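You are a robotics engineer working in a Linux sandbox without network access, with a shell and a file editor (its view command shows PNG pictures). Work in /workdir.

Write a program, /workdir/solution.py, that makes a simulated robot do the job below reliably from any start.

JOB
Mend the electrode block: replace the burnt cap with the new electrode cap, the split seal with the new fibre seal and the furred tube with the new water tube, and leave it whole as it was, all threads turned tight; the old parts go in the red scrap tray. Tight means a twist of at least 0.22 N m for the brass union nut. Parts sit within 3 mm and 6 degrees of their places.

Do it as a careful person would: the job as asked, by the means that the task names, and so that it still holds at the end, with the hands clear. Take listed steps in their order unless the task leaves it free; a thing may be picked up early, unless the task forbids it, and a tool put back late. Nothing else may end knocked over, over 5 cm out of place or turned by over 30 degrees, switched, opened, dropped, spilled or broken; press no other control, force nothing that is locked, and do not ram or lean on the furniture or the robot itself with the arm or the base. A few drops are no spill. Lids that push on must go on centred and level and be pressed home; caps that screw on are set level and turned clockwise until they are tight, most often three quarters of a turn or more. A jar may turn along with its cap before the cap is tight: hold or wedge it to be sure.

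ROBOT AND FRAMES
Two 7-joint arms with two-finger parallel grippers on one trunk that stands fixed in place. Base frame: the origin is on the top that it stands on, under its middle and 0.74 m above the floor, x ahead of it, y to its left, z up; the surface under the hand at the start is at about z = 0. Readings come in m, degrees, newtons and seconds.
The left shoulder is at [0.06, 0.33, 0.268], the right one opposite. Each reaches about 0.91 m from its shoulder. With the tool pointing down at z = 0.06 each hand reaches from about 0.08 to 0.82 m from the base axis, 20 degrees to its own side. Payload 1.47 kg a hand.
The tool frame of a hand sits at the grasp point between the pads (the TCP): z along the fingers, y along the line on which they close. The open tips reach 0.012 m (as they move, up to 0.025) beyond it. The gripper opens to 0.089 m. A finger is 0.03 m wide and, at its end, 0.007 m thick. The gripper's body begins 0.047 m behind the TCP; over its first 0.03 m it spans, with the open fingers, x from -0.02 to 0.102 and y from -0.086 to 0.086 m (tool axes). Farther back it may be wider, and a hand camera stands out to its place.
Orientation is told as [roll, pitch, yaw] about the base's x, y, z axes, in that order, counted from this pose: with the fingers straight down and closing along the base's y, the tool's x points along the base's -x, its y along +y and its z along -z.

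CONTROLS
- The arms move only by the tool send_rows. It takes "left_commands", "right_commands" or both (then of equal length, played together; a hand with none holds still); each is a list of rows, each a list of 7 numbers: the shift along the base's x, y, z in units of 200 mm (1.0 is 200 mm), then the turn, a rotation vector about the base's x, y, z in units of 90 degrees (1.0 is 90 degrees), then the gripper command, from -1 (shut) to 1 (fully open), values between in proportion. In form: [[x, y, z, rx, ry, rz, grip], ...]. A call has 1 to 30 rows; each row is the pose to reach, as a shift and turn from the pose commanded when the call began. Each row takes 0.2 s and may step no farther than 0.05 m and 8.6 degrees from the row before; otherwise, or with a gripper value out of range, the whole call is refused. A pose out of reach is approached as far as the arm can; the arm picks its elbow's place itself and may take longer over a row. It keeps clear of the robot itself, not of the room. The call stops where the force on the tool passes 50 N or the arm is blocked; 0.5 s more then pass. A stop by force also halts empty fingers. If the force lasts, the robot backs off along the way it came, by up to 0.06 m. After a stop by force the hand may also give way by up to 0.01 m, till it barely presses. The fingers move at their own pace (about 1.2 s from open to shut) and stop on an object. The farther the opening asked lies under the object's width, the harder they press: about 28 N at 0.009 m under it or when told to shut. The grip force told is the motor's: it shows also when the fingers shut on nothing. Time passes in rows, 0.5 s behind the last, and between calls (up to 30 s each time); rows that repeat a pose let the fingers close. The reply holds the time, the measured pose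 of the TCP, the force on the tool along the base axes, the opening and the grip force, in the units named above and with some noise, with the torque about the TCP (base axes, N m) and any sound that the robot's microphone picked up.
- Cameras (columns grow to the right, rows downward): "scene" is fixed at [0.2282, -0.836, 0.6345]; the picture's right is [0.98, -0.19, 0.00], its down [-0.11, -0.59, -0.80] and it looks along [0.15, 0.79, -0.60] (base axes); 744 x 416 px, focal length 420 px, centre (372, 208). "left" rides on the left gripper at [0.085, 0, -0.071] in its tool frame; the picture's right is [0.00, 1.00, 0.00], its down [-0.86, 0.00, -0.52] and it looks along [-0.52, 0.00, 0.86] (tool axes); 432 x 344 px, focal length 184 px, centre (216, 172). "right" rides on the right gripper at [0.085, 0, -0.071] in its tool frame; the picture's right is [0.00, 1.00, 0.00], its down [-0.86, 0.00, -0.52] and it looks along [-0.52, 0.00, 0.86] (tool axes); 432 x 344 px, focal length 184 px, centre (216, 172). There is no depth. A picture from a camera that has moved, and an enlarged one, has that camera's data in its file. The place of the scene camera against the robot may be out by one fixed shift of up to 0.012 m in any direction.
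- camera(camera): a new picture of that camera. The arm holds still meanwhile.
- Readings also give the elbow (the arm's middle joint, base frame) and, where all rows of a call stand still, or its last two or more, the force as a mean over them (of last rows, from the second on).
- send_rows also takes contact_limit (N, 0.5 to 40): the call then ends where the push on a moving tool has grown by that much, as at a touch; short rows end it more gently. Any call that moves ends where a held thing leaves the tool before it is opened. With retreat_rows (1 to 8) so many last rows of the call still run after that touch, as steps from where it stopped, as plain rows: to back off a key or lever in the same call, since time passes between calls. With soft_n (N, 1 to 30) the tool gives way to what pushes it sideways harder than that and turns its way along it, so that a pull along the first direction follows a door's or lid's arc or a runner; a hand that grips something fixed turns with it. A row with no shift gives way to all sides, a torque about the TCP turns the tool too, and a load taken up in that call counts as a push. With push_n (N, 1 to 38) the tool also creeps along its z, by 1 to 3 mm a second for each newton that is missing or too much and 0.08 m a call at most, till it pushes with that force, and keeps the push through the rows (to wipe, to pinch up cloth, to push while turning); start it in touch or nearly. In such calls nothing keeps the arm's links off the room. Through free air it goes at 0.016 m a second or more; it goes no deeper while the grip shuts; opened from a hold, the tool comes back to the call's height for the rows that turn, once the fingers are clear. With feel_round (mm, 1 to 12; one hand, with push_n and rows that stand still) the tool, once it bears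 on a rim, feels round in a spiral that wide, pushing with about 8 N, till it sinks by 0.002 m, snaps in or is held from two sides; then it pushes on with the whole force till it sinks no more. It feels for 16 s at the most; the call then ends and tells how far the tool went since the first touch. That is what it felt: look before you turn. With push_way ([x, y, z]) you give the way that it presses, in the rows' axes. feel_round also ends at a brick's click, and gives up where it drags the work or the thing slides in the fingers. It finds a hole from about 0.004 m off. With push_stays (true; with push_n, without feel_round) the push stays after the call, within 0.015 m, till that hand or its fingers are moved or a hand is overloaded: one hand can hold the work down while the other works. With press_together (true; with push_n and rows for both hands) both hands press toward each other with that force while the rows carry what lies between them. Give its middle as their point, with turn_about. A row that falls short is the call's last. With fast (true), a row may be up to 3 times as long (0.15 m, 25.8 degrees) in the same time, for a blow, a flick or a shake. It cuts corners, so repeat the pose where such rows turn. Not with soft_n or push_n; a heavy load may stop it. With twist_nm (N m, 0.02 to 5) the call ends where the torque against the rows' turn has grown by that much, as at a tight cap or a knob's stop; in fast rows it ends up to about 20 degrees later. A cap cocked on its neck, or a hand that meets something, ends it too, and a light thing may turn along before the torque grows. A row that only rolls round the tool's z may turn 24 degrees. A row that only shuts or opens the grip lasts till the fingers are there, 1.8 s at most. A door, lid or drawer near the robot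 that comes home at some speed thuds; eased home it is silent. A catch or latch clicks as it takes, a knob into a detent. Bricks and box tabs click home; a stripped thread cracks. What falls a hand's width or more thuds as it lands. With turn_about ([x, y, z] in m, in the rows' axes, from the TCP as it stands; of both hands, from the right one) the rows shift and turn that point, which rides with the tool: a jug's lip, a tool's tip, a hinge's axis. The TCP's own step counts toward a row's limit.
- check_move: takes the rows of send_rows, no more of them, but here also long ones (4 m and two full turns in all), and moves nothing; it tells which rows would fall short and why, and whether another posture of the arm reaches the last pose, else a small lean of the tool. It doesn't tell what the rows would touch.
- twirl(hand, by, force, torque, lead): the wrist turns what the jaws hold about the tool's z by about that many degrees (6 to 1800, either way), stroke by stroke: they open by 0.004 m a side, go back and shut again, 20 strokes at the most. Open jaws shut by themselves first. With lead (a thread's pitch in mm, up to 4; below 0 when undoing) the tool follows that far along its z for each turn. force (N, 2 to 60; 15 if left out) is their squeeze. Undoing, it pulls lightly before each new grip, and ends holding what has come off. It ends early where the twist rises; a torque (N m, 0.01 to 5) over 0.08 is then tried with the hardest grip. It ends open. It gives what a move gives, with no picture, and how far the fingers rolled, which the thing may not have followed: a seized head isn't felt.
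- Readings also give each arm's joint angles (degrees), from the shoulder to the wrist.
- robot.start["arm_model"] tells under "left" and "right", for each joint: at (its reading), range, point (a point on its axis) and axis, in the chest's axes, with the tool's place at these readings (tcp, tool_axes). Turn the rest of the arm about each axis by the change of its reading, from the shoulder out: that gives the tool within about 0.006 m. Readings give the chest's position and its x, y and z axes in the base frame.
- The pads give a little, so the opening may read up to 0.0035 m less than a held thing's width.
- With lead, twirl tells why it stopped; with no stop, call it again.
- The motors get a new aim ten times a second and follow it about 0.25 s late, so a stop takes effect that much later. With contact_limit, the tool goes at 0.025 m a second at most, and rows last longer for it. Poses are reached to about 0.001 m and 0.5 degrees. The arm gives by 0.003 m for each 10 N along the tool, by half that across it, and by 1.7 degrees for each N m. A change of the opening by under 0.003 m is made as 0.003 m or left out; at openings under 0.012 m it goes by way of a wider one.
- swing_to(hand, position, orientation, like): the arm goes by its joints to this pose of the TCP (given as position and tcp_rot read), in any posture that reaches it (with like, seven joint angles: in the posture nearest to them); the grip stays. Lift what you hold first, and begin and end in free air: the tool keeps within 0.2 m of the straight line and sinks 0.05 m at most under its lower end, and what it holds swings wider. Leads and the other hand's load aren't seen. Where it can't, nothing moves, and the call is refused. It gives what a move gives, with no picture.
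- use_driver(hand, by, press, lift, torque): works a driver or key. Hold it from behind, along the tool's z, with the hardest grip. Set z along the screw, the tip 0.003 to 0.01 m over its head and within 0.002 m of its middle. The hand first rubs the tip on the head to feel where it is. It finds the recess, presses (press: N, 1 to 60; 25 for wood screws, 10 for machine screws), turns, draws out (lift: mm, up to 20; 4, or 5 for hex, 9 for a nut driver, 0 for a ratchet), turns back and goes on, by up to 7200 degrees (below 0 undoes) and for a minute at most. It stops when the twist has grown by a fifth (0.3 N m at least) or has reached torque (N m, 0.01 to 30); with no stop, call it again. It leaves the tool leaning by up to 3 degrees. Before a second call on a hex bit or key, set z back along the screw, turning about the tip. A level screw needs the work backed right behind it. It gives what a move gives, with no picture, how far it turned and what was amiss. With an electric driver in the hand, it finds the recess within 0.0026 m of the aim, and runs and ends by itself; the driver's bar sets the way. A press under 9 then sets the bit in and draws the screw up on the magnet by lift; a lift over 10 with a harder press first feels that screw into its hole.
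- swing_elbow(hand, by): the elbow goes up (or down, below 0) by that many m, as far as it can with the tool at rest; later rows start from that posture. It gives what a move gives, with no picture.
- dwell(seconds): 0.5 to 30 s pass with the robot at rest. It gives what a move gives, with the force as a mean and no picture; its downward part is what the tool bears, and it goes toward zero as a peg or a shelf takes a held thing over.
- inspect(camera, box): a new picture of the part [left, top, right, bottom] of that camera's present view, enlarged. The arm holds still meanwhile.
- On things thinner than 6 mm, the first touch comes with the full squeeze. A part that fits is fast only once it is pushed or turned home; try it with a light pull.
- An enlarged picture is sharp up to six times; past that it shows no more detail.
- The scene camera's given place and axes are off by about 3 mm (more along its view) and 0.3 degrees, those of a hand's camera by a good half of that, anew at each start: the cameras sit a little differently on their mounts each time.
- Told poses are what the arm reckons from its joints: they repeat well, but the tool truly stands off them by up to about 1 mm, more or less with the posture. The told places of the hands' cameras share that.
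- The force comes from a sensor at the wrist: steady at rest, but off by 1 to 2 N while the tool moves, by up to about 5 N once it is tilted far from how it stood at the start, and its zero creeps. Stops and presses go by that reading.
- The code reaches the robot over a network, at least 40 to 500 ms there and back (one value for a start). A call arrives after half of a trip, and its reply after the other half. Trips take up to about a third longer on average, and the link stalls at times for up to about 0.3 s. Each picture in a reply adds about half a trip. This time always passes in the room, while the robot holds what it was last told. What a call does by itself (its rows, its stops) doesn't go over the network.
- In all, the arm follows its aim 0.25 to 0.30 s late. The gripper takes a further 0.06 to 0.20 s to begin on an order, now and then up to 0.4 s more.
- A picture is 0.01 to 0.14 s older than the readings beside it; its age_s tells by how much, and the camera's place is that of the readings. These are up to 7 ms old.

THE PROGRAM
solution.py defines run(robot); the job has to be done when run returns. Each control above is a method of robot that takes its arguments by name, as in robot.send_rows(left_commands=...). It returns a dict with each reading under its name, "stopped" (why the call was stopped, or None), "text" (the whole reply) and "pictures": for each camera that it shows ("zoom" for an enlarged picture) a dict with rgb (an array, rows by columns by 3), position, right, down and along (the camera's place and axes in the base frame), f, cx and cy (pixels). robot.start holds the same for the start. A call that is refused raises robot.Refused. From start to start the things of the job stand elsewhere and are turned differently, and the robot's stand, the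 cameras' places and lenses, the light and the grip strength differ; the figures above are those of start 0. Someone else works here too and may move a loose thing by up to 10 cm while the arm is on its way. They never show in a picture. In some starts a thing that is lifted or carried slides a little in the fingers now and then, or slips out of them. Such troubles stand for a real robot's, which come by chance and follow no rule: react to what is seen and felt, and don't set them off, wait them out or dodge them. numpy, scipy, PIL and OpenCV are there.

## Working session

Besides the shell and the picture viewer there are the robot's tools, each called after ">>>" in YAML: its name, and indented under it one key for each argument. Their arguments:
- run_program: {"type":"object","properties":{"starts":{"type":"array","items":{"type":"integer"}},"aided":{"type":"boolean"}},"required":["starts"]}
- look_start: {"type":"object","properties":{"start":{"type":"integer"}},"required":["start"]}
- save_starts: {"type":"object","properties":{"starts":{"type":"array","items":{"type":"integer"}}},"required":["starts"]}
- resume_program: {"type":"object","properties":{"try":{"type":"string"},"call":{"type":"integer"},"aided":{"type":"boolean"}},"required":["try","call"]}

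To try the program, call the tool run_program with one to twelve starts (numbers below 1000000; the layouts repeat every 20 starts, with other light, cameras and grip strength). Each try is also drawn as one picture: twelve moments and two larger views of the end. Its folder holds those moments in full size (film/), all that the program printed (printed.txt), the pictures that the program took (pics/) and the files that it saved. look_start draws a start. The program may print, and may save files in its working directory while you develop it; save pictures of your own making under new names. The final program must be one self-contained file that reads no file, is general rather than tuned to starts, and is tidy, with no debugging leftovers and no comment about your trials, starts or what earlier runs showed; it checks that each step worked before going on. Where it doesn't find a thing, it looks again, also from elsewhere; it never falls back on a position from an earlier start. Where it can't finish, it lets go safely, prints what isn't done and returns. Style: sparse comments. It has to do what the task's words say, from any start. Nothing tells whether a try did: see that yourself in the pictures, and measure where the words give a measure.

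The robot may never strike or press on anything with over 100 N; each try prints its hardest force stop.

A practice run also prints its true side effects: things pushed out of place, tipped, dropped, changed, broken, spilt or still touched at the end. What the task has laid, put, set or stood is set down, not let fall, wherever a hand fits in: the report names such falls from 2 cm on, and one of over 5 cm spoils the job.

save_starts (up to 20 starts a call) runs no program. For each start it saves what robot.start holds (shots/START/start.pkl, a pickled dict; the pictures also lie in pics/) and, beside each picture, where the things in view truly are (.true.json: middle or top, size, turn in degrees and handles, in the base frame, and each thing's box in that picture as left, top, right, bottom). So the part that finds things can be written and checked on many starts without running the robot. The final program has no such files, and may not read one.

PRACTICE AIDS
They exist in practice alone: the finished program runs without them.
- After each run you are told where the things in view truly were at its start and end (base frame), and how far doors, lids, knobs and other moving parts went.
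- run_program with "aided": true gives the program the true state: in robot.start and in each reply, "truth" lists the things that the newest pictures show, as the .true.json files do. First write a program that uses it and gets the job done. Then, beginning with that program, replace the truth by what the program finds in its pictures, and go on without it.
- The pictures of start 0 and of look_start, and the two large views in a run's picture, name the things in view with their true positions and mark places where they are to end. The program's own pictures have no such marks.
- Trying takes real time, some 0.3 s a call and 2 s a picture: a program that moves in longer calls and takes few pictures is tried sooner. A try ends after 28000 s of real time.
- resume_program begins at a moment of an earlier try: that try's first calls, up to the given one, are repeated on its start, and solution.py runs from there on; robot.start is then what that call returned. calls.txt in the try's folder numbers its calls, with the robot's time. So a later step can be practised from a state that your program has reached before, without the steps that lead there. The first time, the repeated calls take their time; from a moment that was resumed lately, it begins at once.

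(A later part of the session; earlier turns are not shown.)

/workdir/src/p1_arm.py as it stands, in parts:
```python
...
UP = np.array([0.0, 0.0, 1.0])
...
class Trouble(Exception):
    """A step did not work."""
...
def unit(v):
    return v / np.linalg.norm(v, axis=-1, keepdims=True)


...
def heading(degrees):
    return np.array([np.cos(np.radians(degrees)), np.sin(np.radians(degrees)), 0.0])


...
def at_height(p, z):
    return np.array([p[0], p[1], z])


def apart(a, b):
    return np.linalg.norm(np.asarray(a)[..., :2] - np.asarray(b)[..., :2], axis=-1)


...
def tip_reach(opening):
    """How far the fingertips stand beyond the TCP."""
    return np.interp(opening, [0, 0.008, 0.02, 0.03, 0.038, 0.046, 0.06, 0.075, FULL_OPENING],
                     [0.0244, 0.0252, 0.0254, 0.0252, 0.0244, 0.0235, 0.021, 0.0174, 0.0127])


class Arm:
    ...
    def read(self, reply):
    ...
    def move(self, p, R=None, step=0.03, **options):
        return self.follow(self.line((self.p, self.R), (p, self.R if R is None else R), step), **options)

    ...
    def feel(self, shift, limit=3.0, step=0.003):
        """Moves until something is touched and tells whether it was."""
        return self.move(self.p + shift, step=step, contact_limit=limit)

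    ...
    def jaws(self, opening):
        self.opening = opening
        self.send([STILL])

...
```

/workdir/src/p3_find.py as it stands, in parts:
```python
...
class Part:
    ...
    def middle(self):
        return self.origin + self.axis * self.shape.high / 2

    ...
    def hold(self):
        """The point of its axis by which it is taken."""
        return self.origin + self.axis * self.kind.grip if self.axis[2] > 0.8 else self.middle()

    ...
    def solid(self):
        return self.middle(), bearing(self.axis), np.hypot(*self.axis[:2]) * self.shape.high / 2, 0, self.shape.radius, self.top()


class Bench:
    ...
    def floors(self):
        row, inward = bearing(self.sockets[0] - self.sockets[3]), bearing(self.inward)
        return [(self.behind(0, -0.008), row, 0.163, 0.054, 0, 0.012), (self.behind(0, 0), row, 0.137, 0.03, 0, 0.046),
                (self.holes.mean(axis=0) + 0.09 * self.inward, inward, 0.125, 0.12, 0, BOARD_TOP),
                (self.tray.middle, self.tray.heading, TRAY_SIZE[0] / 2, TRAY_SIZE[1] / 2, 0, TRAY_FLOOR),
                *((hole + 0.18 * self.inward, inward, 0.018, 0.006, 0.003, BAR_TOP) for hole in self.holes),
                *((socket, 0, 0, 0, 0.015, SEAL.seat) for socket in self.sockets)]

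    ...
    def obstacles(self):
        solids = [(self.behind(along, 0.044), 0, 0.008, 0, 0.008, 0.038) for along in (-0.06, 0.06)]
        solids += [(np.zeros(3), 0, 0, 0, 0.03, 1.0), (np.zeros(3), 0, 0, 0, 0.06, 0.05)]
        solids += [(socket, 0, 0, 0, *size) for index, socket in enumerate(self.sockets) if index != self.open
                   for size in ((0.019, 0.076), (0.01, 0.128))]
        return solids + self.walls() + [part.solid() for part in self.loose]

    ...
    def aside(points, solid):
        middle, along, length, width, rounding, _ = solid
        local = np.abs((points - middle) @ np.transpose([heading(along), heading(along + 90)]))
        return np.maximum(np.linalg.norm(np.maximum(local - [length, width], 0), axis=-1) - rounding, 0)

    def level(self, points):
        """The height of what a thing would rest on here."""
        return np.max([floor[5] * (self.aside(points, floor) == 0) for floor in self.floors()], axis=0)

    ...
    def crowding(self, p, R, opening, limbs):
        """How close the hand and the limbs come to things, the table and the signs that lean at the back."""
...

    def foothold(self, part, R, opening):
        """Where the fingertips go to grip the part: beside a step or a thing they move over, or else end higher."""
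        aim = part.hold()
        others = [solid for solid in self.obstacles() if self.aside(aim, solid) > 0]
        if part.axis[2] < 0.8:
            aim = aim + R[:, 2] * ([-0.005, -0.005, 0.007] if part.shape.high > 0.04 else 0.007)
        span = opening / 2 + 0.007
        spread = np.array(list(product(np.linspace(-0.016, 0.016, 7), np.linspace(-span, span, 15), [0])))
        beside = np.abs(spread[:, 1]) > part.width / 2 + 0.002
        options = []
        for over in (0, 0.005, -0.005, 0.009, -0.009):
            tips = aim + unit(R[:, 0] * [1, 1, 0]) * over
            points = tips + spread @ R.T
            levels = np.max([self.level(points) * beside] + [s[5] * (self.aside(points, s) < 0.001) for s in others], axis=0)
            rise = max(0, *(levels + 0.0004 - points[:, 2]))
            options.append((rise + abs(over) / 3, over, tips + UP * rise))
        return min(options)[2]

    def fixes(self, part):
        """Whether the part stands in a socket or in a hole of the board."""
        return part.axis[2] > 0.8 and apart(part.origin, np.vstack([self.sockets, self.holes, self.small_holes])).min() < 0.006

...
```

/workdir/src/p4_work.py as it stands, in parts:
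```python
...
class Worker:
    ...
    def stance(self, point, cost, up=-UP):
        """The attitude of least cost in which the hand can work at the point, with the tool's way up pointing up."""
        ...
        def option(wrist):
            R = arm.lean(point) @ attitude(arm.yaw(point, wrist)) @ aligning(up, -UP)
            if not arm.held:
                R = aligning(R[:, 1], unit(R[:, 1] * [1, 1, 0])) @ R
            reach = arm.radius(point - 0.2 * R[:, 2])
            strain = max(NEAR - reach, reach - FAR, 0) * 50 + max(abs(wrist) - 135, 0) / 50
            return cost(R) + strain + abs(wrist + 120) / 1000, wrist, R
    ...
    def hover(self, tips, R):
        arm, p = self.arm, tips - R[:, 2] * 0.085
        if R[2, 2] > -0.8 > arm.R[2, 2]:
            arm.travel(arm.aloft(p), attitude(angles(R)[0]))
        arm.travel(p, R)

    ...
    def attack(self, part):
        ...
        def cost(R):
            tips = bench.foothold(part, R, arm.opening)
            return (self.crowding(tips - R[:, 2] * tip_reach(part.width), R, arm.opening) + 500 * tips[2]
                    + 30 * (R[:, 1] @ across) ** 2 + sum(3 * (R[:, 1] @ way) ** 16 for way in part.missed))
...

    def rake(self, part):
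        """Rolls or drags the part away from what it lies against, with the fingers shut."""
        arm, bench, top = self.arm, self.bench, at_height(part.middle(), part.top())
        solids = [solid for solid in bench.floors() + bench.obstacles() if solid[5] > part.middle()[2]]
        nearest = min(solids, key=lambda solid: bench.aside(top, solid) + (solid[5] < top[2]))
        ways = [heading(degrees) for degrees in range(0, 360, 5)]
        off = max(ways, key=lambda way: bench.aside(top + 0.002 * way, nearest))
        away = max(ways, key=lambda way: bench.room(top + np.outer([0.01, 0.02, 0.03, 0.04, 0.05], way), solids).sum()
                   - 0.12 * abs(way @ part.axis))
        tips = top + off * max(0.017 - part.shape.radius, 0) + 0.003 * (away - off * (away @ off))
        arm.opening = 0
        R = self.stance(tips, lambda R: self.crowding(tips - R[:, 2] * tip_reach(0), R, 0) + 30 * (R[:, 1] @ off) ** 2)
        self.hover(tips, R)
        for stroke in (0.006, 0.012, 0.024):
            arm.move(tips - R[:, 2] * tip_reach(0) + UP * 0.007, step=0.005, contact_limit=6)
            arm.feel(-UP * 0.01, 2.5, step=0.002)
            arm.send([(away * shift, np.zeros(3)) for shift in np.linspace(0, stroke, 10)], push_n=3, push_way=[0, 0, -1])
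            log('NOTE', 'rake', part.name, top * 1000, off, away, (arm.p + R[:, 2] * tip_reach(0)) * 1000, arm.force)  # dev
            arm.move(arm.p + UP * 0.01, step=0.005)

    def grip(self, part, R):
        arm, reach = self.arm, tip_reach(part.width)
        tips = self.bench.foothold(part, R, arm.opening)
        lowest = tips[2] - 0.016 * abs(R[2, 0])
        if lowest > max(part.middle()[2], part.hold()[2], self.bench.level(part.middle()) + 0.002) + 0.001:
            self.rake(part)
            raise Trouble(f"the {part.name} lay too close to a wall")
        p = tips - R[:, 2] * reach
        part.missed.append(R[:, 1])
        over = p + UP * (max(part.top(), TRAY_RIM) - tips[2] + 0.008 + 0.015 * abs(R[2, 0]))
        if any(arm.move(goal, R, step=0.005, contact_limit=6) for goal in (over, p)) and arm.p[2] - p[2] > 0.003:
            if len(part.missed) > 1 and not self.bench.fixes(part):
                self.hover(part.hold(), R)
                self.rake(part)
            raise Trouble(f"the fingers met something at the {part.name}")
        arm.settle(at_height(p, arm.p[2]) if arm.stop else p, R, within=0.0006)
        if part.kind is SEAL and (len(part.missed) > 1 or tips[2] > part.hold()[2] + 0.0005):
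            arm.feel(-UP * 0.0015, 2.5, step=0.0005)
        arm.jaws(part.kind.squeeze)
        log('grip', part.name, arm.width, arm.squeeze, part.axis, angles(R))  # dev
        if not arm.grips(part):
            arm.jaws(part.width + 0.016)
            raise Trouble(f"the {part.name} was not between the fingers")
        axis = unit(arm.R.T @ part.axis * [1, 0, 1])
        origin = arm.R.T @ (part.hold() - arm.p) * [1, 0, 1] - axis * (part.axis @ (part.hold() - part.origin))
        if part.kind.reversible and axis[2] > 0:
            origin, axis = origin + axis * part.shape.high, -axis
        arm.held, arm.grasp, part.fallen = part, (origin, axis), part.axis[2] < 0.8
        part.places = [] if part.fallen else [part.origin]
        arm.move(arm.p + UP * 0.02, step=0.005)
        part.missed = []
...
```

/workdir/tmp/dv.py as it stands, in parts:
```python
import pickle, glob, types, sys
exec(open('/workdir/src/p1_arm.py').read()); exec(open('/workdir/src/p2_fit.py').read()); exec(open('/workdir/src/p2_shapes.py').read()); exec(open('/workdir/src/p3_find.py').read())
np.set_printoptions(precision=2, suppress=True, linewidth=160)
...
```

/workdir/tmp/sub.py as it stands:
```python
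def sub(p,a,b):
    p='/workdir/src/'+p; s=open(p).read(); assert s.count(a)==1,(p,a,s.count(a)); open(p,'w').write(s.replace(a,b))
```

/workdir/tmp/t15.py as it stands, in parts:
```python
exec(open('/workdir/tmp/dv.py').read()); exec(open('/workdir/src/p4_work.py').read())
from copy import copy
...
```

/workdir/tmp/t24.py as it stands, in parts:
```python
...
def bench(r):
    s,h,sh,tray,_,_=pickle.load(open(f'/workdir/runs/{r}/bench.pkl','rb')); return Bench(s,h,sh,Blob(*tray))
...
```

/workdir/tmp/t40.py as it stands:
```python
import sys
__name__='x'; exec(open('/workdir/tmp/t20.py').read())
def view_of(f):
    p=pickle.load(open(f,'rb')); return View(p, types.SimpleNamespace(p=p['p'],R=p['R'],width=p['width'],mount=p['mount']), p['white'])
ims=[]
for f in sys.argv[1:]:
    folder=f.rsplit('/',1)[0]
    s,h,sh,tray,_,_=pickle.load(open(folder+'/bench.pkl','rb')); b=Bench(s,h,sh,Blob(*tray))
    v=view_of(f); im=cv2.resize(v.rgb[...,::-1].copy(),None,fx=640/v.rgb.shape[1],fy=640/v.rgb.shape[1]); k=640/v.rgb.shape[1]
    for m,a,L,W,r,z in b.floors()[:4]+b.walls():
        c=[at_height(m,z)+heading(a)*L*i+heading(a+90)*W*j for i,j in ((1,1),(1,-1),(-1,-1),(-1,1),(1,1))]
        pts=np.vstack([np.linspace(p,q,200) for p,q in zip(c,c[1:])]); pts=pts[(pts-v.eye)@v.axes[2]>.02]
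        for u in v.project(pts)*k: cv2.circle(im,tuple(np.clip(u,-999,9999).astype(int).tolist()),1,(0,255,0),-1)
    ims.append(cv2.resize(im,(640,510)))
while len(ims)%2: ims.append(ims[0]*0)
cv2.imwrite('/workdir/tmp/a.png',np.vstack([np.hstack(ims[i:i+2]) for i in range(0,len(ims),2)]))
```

View /workdir/tmp/a.png

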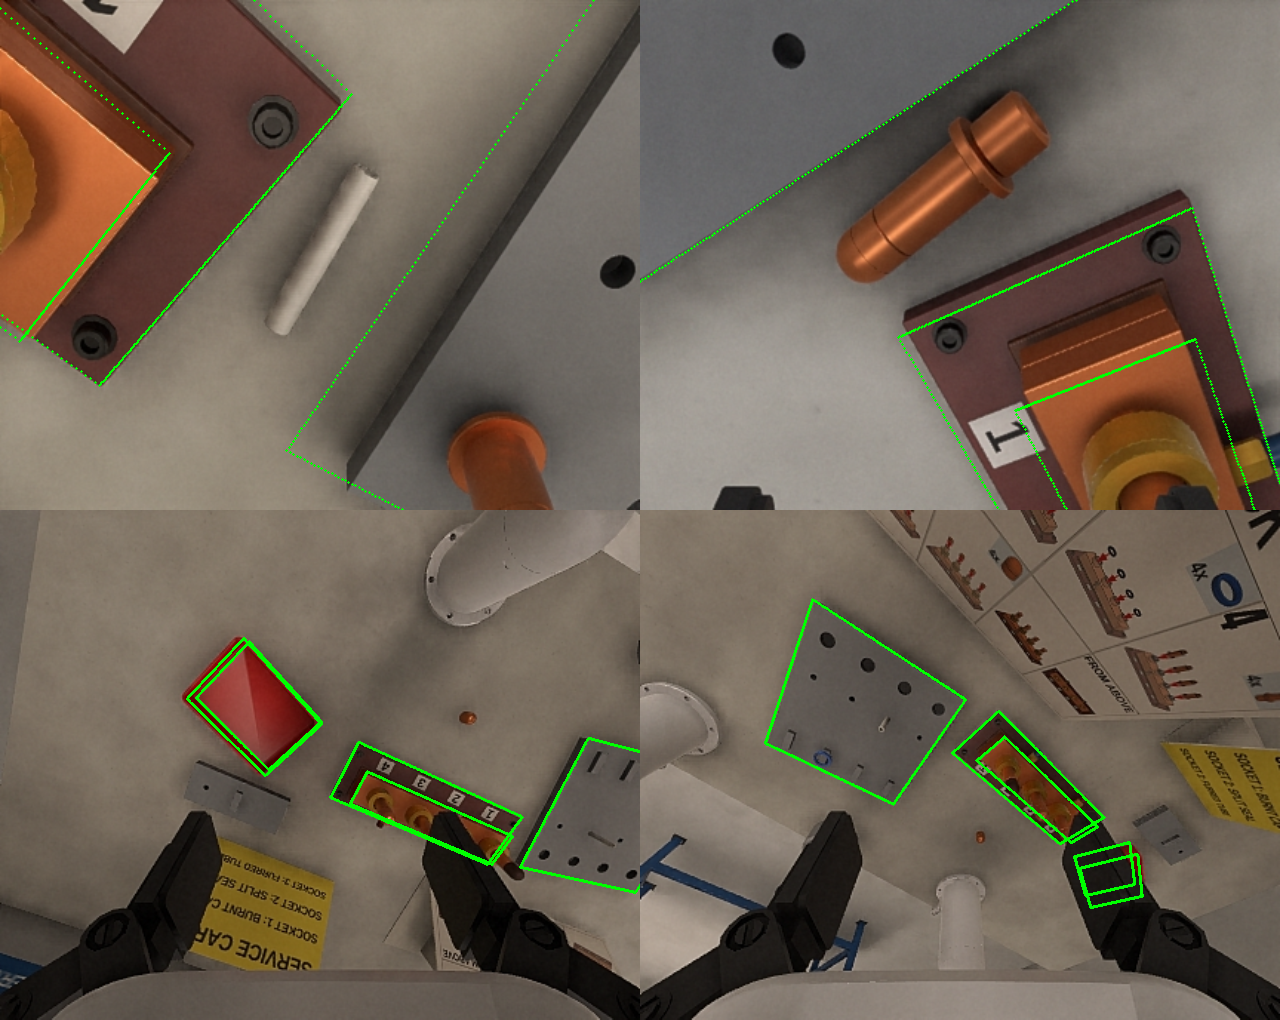

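```bash
cd /workdir && grep -E "SLIP|NOTE|recognise|grip " runs/060_start15/log.txt | cut -c1-170 | awk -F'c' '{print}' | sed -n '8,34p'; ls runs/060_start15; grep -n "side effects" -r runs/060_start15/*.txt | head -3 | cut -c1-300; python tmp/t40.py runs/060_start15/07[5-9]_*.pkl runs/060_start15/08[0-2]_*.pkl
```

```text
[217s c100 p31] NOTE take new cap [ 173. -181.   10.] [-0.19  0.19 -0.96] [-46.  45.   0.]
[225s c103 p31] grip new cap 0.0195 27.7 [-0.19  0.19 -0.96] [-46.01  45.     0.  ]
[236s c106 p31] NOTE lowered new cap True [0.45 0.34 2.5 ]
[256s c116 p33] recognise new cap [ 246.43 -131.67   10.  ] (array([ 234.84, -132.54,   14.92]), array([ 0.88, -0.13, -0.46]), np.float64(0.9047014087438583))
[268s c119 p34] NOTE take new cap [ 245. -134.   10.] [ 0.88 -0.14 -0.46] [-8.  0.  0.]
[276s c122 p34] grip new cap 0.0199 27.9 [ 0.88 -0.14 -0.46] [-8.32  0.    0.  ]
[297s c126 p34] NOTE lowered new cap True [ 0.39 -0.35  3.38]
[305s c131 p36] recognise new cap [306.46 311.6   10.  ] (array([314.04, 319.04,  11.29]), array([-0.37, -0.91, -0.16]), np.float64(0.8833945656722446))
[324s c138 p37] NOTE take new cap [310. 309.  10.] [-0.37 -0.92 -0.16] [-112.   45.   -0.]
[334s c142 p37] grip new cap 0.0195 27.9 [-0.37 -0.92 -0.16] [-112.32   45.     -0.  ]
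[367s c157 p38] grip new cap 0.0199 28.0 [0. 0. 1.] [69.25  0.    0.  ]
[491s c209 p45] grip shank 0.0195 28.0 [0. 0. 1.] [39.51  0.    0.  ]
[528s c228 p48] grip split seal 0.0288 13.6 [0. 0. 1.] [-44.12   0.     0.  ]
[558s c243 p52] recognise seal [179.48 121.45  41.  ] (array([179.54, 122.41,  25.94]), array([ 0.01, -0.03,  1.  ]), np.float64(0.861364010805209))
[579s c250 p53] grip seal 0.0296 16.0 [0. 0. 1.] [9.91 0.   0.  ]
[588s c255 p53] SLIP seal [181.06 122.82 153.63] 0.0 23.0
[600s c262 p55] grip seal 0.0296 15.6 [0. 0. 1.] [10.01  0.    0.  ]
[634s c281 p59] grip shank 0.0195 27.6 [0. 0. 1.] [17.84  0.    0.  ]
[660s c293 p61] grip nut 0.038 27.7 [0. 0. 1.] [-5.98  0.    0.  ]
[831s c360 p67] grip shank 0.0199 28.1 [0. 0. 1.] [36.06  0.    0.  ]
[869s c380 p70] grip furred tube 0.008 28.1 [0. 0. 1.] [-44.41   0.     0.  ]
[904s c397 p73] grip tube 0.008 27.8 [0. 0. 1.] [16.01  0.    0.  ]
[914s c402 p73] SLIP tube [ 387.57 -118.71  152.05] 0.0 22.8
[921s c408 p76] recognise tube [ 387.57 -118.71   50.  ] (array([345.39, -94.33,   6.06]), array([0.43, 0.08, 0.9 ]), np.float64(0.6795714334867619))
[940s c415 p79] recognise tube [353.6  -94.43  16.  ] (array([344.87, -95.4 ,   6.87]), array([0.3 , 0.15, 0.94]), np.float64(0.6344667976211618))
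[948s c419 p81] recognise tube [ 367.91 -156.56   16.  ] (array([ 345.26, -164.64,    4.13]), array([0.37, 0.16, 0.91]), np.float64(0.68283309382421))
[955s c423 p83] recognise tube [ 337.11 -162.58    4.  ] (array([ 348.82, -162.79,    9.64]), array([-0.31, -0.19,  0.93]), np.float64(0.6435385073519048))
000_view_from.pkl
001_view_from.pkl
002_view_from.pkl
003_view_from.pkl
004_view_from.pkl
005_view_from.pkl
006_both_sides.pkl
007_both_sides.pkl
008_both_sides.pkl
009_both_sides.pkl
010_confirm.pkl
011_scrap.pkl
012_scrap.pkl
013_both_sides.pkl
014_both_sides.pkl
015_both_sides.pkl
016_both_sides.pkl
017_both_sides.pkl
018_both_sides.pkl
019_both_sides.pkl
020_both_sides.pkl
021_both_sides.pkl
022_both_sides.pkl
023_confirm.pkl
024_catch.pkl
025_confirm.pkl
026_both_sides.pkl
027_both_sides.pkl
028_leads.pkl
029_both_sides.pkl
030_both_sides.pkl
031_confirm.pkl
032_both_sides.pkl
033_both_sides.pkl
034_confirm.pkl
035_both_sides.pkl
036_both_sides.pkl
037_confirm.pkl
038_confirm.pkl
039_regard.pkl
040_confirm.pkl
041_find_rack.pkl
042_both_sides.pkl
043_both_sides.pkl
044_confirm.pkl
045_confirm.pkl
046_regard.pkl
047_service.pkl
048_confirm.pkl
049_scrap.pkl
050_scrap.pkl
051_both_sides.pkl
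052_both_sides.pkl
053_confirm.pkl
054_catch.pkl
055_confirm.pkl
056_regard.pkl
057_confirm.pkl
058_confirm.pkl
059_confirm.pkl
060_regard.pkl
061_confirm.pkl
062_regard.pkl
063_confirm.pkl
064_both_sides.pkl
065_both_sides.pkl
066_confirm.pkl
067_confirm.pkl
068_regard.pkl
069_service.pkl
070_confirm.pkl
071_scrap.pkl
072_scrap.pkl
073_confirm.pkl
074_catch.pkl
075_both_sides.pkl
076_both_sides.pkl
077_leads.pkl
078_both_sides.pkl
079_both_sides.pkl
080_both_sides.pkl
081_both_sides.pkl
082_both_sides.pkl
083_both_sides.pkl
084_both_sides.pkl
085_both_sides.pkl
086_both_sides.pkl
087_both_sides.pkl
088_confirm.pkl
089_both_sides.pkl
090_both_sides.pkl
091_confirm.pkl
092_both_sides.pkl
093_both_sides.pkl
094_confirm.pkl
095_both_sides.pkl
096_both_sides.pkl
097_confirm.pkl
098_both_sides.pkl
099_both_sides.pkl
100_confirm.pkl
101_both_sides.pkl
102_both_sides.pkl
103_confirm.pkl
104_both_sides.pkl
105_both_sides.pkl
106_confirm.pkl
107_both_sides.pkl
108_both_sides.pkl
109_confirm.pkl
110_both_sides.pkl
111_both_sides.pkl
112_confirm.pkl
bench.pkl
calls.txt
film
film.png
log.txt
moves.txt
pics
printed.txt
solution.py
start.pickle
```

View /workdir/tmp/a.png

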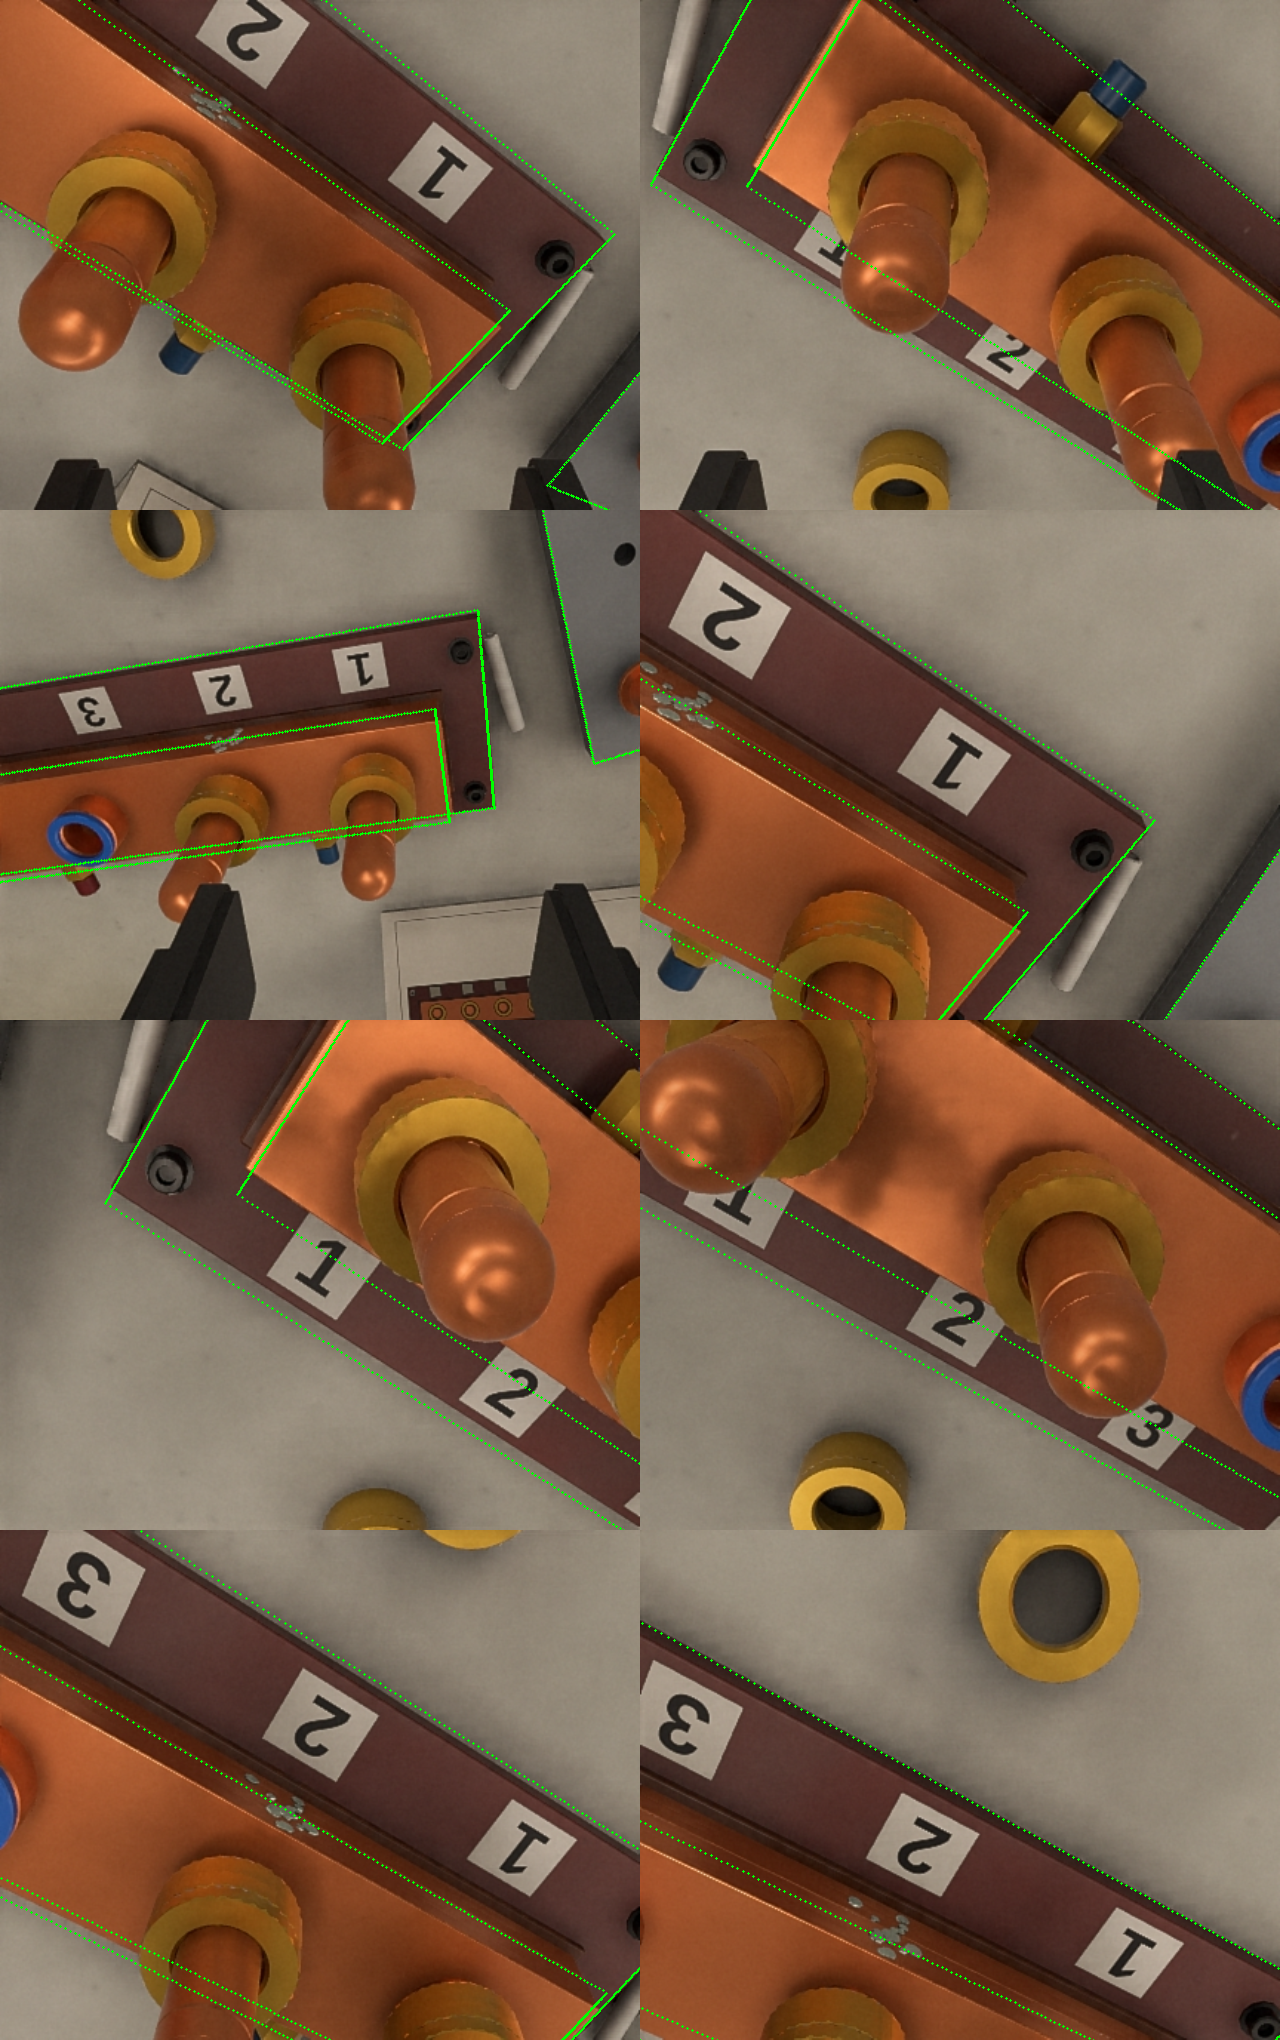

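```bash
cd /workdir && grep -E "rake|take tube" runs/060_start15/log.txt | cut -c1-150 | head -14; grep -E "rake" runs/060_start15/moves.txt | cut -c1-200 | sed -n '3,16p'
```

```text
[985s c434 p88] NOTE take tube [377. -25.   3.] [ 0.97  0.22 -0.02] [17.  0.  0.]
[1004s c439 p88] NOTE rake tube [377.21 -25.     7.46] [0. 1. 0.] [-0.26  0.97  0.  ] [375.4  -7.9   7.5] [ 1.5 -3.2  2.7]
[1012s c443 p88] NOTE rake tube [377.21 -25.     7.46] [0. 1. 0.] [-0.26  0.97  0.  ] [375.8  -5.6   7.6] [ 2.5 -8.5  2.9]
[1021s c447 p88] NOTE rake tube [377.21 -25.     7.46] [0. 1. 0.] [-0.26  0.97  0.  ] [371.8   8.    8. ] [ 2.  -8.   2.2]
[1036s c454 p91] NOTE take tube [374. -13.   3.] [ 0.97  0.22 -0.02] [17.  0.  0.]
[1059s c462 p94] NOTE take tube [374. -13.   4.] [ 0.97  0.22 -0.01] [17.  0.  0.]
[1084s c470 p94] NOTE rake tube [374.09 -12.9    7.95] [ 0.17 -0.98  0.  ] [ 0.26 -0.97  0.  ] [378.8 -30.7  11.6] [-0.5  1.4  3.1]
[1091s c474 p94] NOTE rake tube [374.09 -12.9    7.95] [ 0.17 -0.98  0.  ] [ 0.26 -0.97  0.  ] [379.  -34.5  11.7] [-4.8  9.2  7.1]
[1100s c478 p94] NOTE rake tube [374.09 -12.9    7.95] [ 0.17 -0.98  0.  ] [ 0.26 -0.97  0.  ] [379.6 -37.3  11.4] [-10.3  22.7   7.4]
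[1116s c486 p97] NOTE take tube [374. -13.   3.] [0.98 0.22 0.01] [32.  0.  0.]
[1134s c491 p97] NOTE rake tube [374.36 -12.71   7.42] [ 0.17 -0.98  0.  ] [ 0.26 -0.97  0.  ] [378.7 -31.2  11.7] [-1.   1.4  3.4]
[1142s c495 p97] NOTE rake tube [374.36 -12.71   7.42] [ 0.17 -0.98  0.  ] [ 0.26 -0.97  0.  ] [379.1 -33.8  11.5] [-4.6  9.1  5.6]
[1150s c499 p97] NOTE rake tube [374.36 -12.71   7.42] [ 0.17 -0.98  0.  ] [ 0.26 -0.97  0.  ] [380.5 -36.9  11.6] [-9.  23.   5.7]
[1171s c509 p100] NOTE take tube [374. -13.   3.] [0.97 0.22 0.01] [-3.  0.  0.]
447 1020.7 l send<rake<grip<grip (10, ([-6.21, 23.18,  0.  ])) {'push_n': 3, 'push_way': [0, 0, -1]} -> [371.8   8.   32.4] [  0.3  -0.5 -92.5] F [ 2.  -8.   2.2] w 0.0 22.7 j [ 39  16   6 134  -3  30
470 1083.7 l send<rake<grip<grip (10, ([ 1.55, -5.8 ,  0.  ])) {'push_n': 3, 'push_way': [0, 0, -1]} -> [378.8 -30.7  36. ] [  0.3   0.1 -73.5] F [-0.5  1.4  3.1] w 0.0 20.0 j [ 39  21  10 126  -7  34
474 1091.4 l send<rake<grip<grip (10, ([  3.11, -11.59,   0.  ])) {'push_n': 3, 'push_way': [0, 0, -1]} -> [379.  -34.5  36.1] [  0.3   0.  -73.5] F [-4.8  9.2  7.1] w 0.0 20.1 j [ 39  21   9 125  -6 
478 1100.2 l send<rake<grip<grip (10, ([  6.21, -23.18,   0.  ])) {'push_n': 3, 'push_way': [0, 0, -1]} -> [379.6 -37.3  35.8] [  0.3  -0.1 -73.3] F [-10.3  22.7   7.4] w 0.0 20.3 j [ 40  21   9 125  
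491 1134.3 l send<rake<grip<grip (10, ([ 1.55, -5.8 ,  0.  ])) {'push_n': 3, 'push_way': [0, 0, -1]} -> [378.7 -31.2  36.1] [  0.    0.2 -73.4] F [-1.   1.4  3.4] w 0.0 22.4 j [ 37  21  11 126  -7  34
495 1141.8 l send<rake<grip<grip (10, ([  3.11, -11.59,   0.  ])) {'push_n': 3, 'push_way': [0, 0, -1]} -> [379.1 -33.8  35.9] [  0.    0.2 -73.4] F [-4.6  9.1  5.6] w 0.0 22.1 j [ 38  21  11 125  -7 
499 1149.8 l send<rake<grip<grip (10, ([  6.21, -23.18,   0.  ])) {'push_n': 3, 'push_way': [0, 0, -1]} -> [380.5 -36.9  36. ] [  0.    0.  -73.2] F [-9.  23.   5.7] w 0.0 22.4 j [ 38  22  11 125  -7 
517 1196.7 l send<rake<grip<grip (10, ([ 1.55, -5.8 ,  0.  ])) {'push_n': 3, 'push_way': [0, 0, -1]} -> [378.2 -30.8  36. ] [  0.3   0.1 -73.2] F [-1.3  1.4  3.1] w 0.0 22.2 j [ 36  21  13 126  -9  34
521 1204.3 l send<rake<grip<grip (10, ([  3.11, -11.59,   0.  ])) {'push_n': 3, 'push_way': [0, 0, -1]} -> [379.1 -34.5  36.3] [  0.3   0.  -73.1] F [-3.   7.6  5.8] w 0.0 21.8 j [ 36  21  13 125  -9 
525 1212.2 l send<rake<grip<grip (10, ([  6.21, -23.18,   0.  ])) {'push_n': 3, 'push_way': [0, 0, -1]} -> [380.2 -37.   36.1] [  0.4  -0.1 -73.1] F [-10.7  22.1   6.8] w 0.0 22.2 j [ 37  22  12 125  
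540 1250.0 l send<rake<grip<grip (10, ([ 1.55, -5.8 ,  0.  ])) {'push_n': 3, 'push_way': [0, 0, -1]} -> [379.1 -31.5  35.9] [  0.1   0.1 -73.4] F [-1.5  1.2  3. ] w 0.0 20.3 j [ 36  21  13 126  -8  34
544 1257.7 l send<rake<grip<grip (10, ([  3.11, -11.59,   0.  ])) {'push_n': 3, 'push_way': [0, 0, -1]} -> [378.7 -34.8  36. ] [  0.1   0.  -73.4] F [-4.1  6.8  4.7] w 0.0 20.2 j [ 36  21  13 125  -8 
548 1265.8 l send<rake<grip<grip (10, ([  6.21, -23.18,   0.  ])) {'push_n': 3, 'push_way': [0, 0, -1]} -> [379.9 -37.4  35.9] [  0.1  -0.1 -73.3] F [-11.7  24.9   8.6] w 0.0 20.1 j [ 36  22  12 125  
563 1302.8 l send<rake<grip<grip (10, ([ 1.55, -5.8 ,  0.  ])) {'push_n': 3, 'push_way': [0, 0, -1]} -> [378.1 -31.1  36.1] [  0.1   0.3 -73.6] F [-0.4  1.6  2.3] w 0.0 21.0 j [ 36  21  13 126  -8  34
```

```bash
cd /workdir && cat > tmp/ed1.py <<'E'
exec(open('/workdir/tmp/sub.py').read())
s=open('/workdir/src/p3_find.py').read()
a=s.index("    def foothold("); b=s.index("    def fixes(")
s=s[:a]+'''    def foothold(self, part, R):
        """Where the fingertips go to grip the part, and how far apart.

        Beside a step or a thing they move over, open less widely, or else end higher.
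        """
        aim, along, overs = part.hold(), R[:, 0], [0, 0.005, -0.005, 0.009, -0.009]
        others = [solid for solid in self.obstacles() if self.aside(aim, solid) > 0]
        if part.axis[2] < 0.8:
            aim = aim + R[:, 2] * ([-0.005, -0.005, 0.007] if part.shape.high > 0.04 else 0.007)
        if abs(part.axis[2]) < 0.8 and part.shape.high > 0.04:
            along, overs = part.axis, [0, 0.007, 0.015] + [-0.007, -0.015] * part.kind.reversible
        options = []
        for gap, over in product((0.008, 0.003 + 0.015 * abs(R[:, 1] @ part.axis)), overs):
            span = part.width / 2 + gap + 0.007
            section = [(y, 0) for y in np.linspace(-span, span, 15)]
            section += [(side * (span + back / 4), -back) for side, back in product((-1, 1), (0.012, 0.024, 0.036))]
            fingers = np.array([(x, y, z) for x, (y, z) in product(np.linspace(-0.016, 0.016, 7), section)])
            tips = aim + unit(along * [1, 1, 0]) * over
            points, beside = tips + fingers @ R.T, np.abs(fingers[:, 1]) > part.width / 2 + 0.002
            levels = np.max([self.level(points) * beside] + [s[5] * (self.aside(points, s) < 0.001) for s in others], axis=0)
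            rise = max(0, *(levels + 0.0004 - points[:, 2]))
            options.append((rise + abs(over) / 4 + 0.002 * (gap != 0.008), tips + UP * rise, part.width + 2 * gap))
            if options[0][0] < 0.001:
                break
        return min(options, key=lambda option: option[0])[1:]

    def way_out(self, part):
        """The way off the nearest wall, and the shift that gives the part more room."""
        top, ways = at_height(part.middle(), part.top()), [heading(degrees) for degrees in range(0, 360, 5)]
        solids = [solid for solid in self.floors() + self.obstacles() if solid[5] > part.middle()[2]]
        nearest = min(solids, key=lambda solid: self.aside(top, solid) + (solid[5] < top[2]))

        def gain(shift):
            room = self.room(top + np.outer(np.linspace(0, 1, 5), shift), solids)
            return room[-1] + 3 * room.min() - 0.5 * abs(shift @ part.axis)
        return (max(ways, key=lambda way: self.aside(top + 0.002 * way, nearest)),
                max((way * length for way, length in product(ways, (0.006, 0.011, 0.016, 0.021))), key=gain))

'''+s[b:]
open('/workdir/src/p3_find.py','w').write(s)

s=open('/workdir/src/p4_work.py').read()
a=s.index("    def rake("); b=s.index("        p = tips - R[:, 2] * reach")
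s=s[:a]+'''    def rake(self, part):
        """Rolls or drags the part away from what it lies against, with the fingers shut."""
        arm, (off, shift) = self.arm, self.bench.way_out(part)
        away = unit(shift)
        tips = at_height(part.middle(), part.top()) + off * max(0.017 - part.shape.radius, 0) + 0.003 * (away - off * (away @ off))
        arm.opening = 0
        R = self.stance(tips, lambda R: self.crowding(tips - R[:, 2] * tip_reach(0), R, 0) + 30 * (R[:, 1] @ off) ** 2)
        self.hover(tips, R)
        left = np.linalg.norm(shift) + abs(np.cross(part.axis, shift)[2])  # What rolls goes half as far as the finger.
        for stroke in np.diff(np.minimum([0, 0.006, 0.018, 0.042], left)):
            arm.move(tips - R[:, 2] * tip_reach(0) + UP * 0.007, step=0.005, contact_limit=6)
            arm.feel(-UP * 0.01, 2.5, step=0.002)
            stopped = arm.move(arm.p + away * stroke, step=0.001, push_n=3, push_way=[0, 0, -1], contact_limit=4)
            log('NOTE', 'rake', part.name, part.middle() * 1000, off, shift * 1000, stroke, (arm.p + R[:, 2] * tip_reach(0)) * 1000, arm.force, arm.stop)  # dev
            arm.move(arm.p + UP * 0.01, step=0.005)
            if stopped:
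                break

    def grip(self, part, R):
        arm, reach = self.arm, tip_reach(part.width)
        tips, arm.opening = self.bench.foothold(part, R)
        lowest = tips[2] - 0.016 * abs(R[2, 0]) - (part.width / 8 if abs(part.axis[2]) < 0.8 else 0.001)
        if lowest > max(part.middle()[2], part.hold()[2], self.bench.level(part.middle()) + 0.002):
            self.rake(part)
            raise Trouble(f"the {part.name} lay too close to a wall")
'''+s[b:]
open('/workdir/src/p4_work.py','w').write(s)
sub('p4_work.py','''            tips = bench.foothold(part, R, arm.opening)
            return (self.crowding(tips - R[:, 2] * tip_reach(part.width), R, arm.opening) + 500 * tips[2]''','''            tips, opening = bench.foothold(part, R)
            return (self.crowding(tips - R[:, 2] * tip_reach(part.width), R, opening) + 500 * tips[2] - 50 * opening''')
sub('p4_work.py','''            arm.jaws(part.width + 0.016)
            raise Trouble(f"the {part.name} was not between the fingers")''','''            arm.jaws(opening)
            raise Trouble(f"the {part.name} was not between the fingers")''')
sub('p4_work.py','''        tips, arm.opening = self.bench.foothold(part, R)
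''','''        tips, opening = self.bench.foothold(part, R)
''')
sub('p4_work.py','''        p = tips - R[:, 2] * reach
''','''        p, arm.opening = tips - R[:, 2] * reach, opening
''')
E
python tmp/ed1.py && sed -n '/def grip/,/def regard/p' src/p4_work.py
```

```text
    def grip(self, part, R):
        arm, reach = self.arm, tip_reach(part.width)
        tips, opening = self.bench.foothold(part, R)
        lowest = tips[2] - 0.016 * abs(R[2, 0]) - (part.width / 8 if abs(part.axis[2]) < 0.8 else 0.001)
        if lowest > max(part.middle()[2], part.hold()[2], self.bench.level(part.middle()) + 0.002):
            self.rake(part)
            raise Trouble(f"the {part.name} lay too close to a wall")
        p, arm.opening = tips - R[:, 2] * reach, opening
        part.missed.append(R[:, 1])
        over = p + UP * (max(part.top(), TRAY_RIM) - tips[2] + 0.008 + 0.015 * abs(R[2, 0]))
        if any(arm.move(goal, R, step=0.005, contact_limit=6) for goal in (over, p)) and arm.p[2] - p[2] > 0.003:
            if len(part.missed) > 1 and not self.bench.fixes(part):
                self.hover(part.hold(), R)
                self.rake(part)
            raise Trouble(f"the fingers met something at the {part.name}")
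        arm.settle(at_height(p, arm.p[2]) if arm.stop else p, R, within=0.0006)
        if part.kind is SEAL and (len(part.missed) > 1 or tips[2] > part.hold()[2] + 0.0005):
            arm.feel(-UP * 0.0015, 2.5, step=0.0005)
        arm.jaws(part.kind.squeeze)
        log('grip', part.name, arm.width, arm.squeeze, part.axis, angles(R))  # dev
        if not arm.grips(part):
            arm.jaws(opening)
            raise Trouble(f"the {part.name} was not between the fingers")
        axis = unit(arm.R.T @ part.axis * [1, 0, 1])
        origin = arm.R.T @ (part.hold() - arm.p) * [1, 0, 1] - axis * (part.axis @ (part.hold() - part.origin))
        if part.kind.reversible and axis[2] > 0:
            origin, axis = origin + axis * part.shape.high, -axis
        arm.held, arm.grasp, part.fallen = part, (origin, axis), part.axis[2] < 0.8
        part.places = [] if part.fallen else [part.origin]
        arm.move(arm.p + UP * 0.02, step=0.005)
        part.missed = []

    def regard(self):
```

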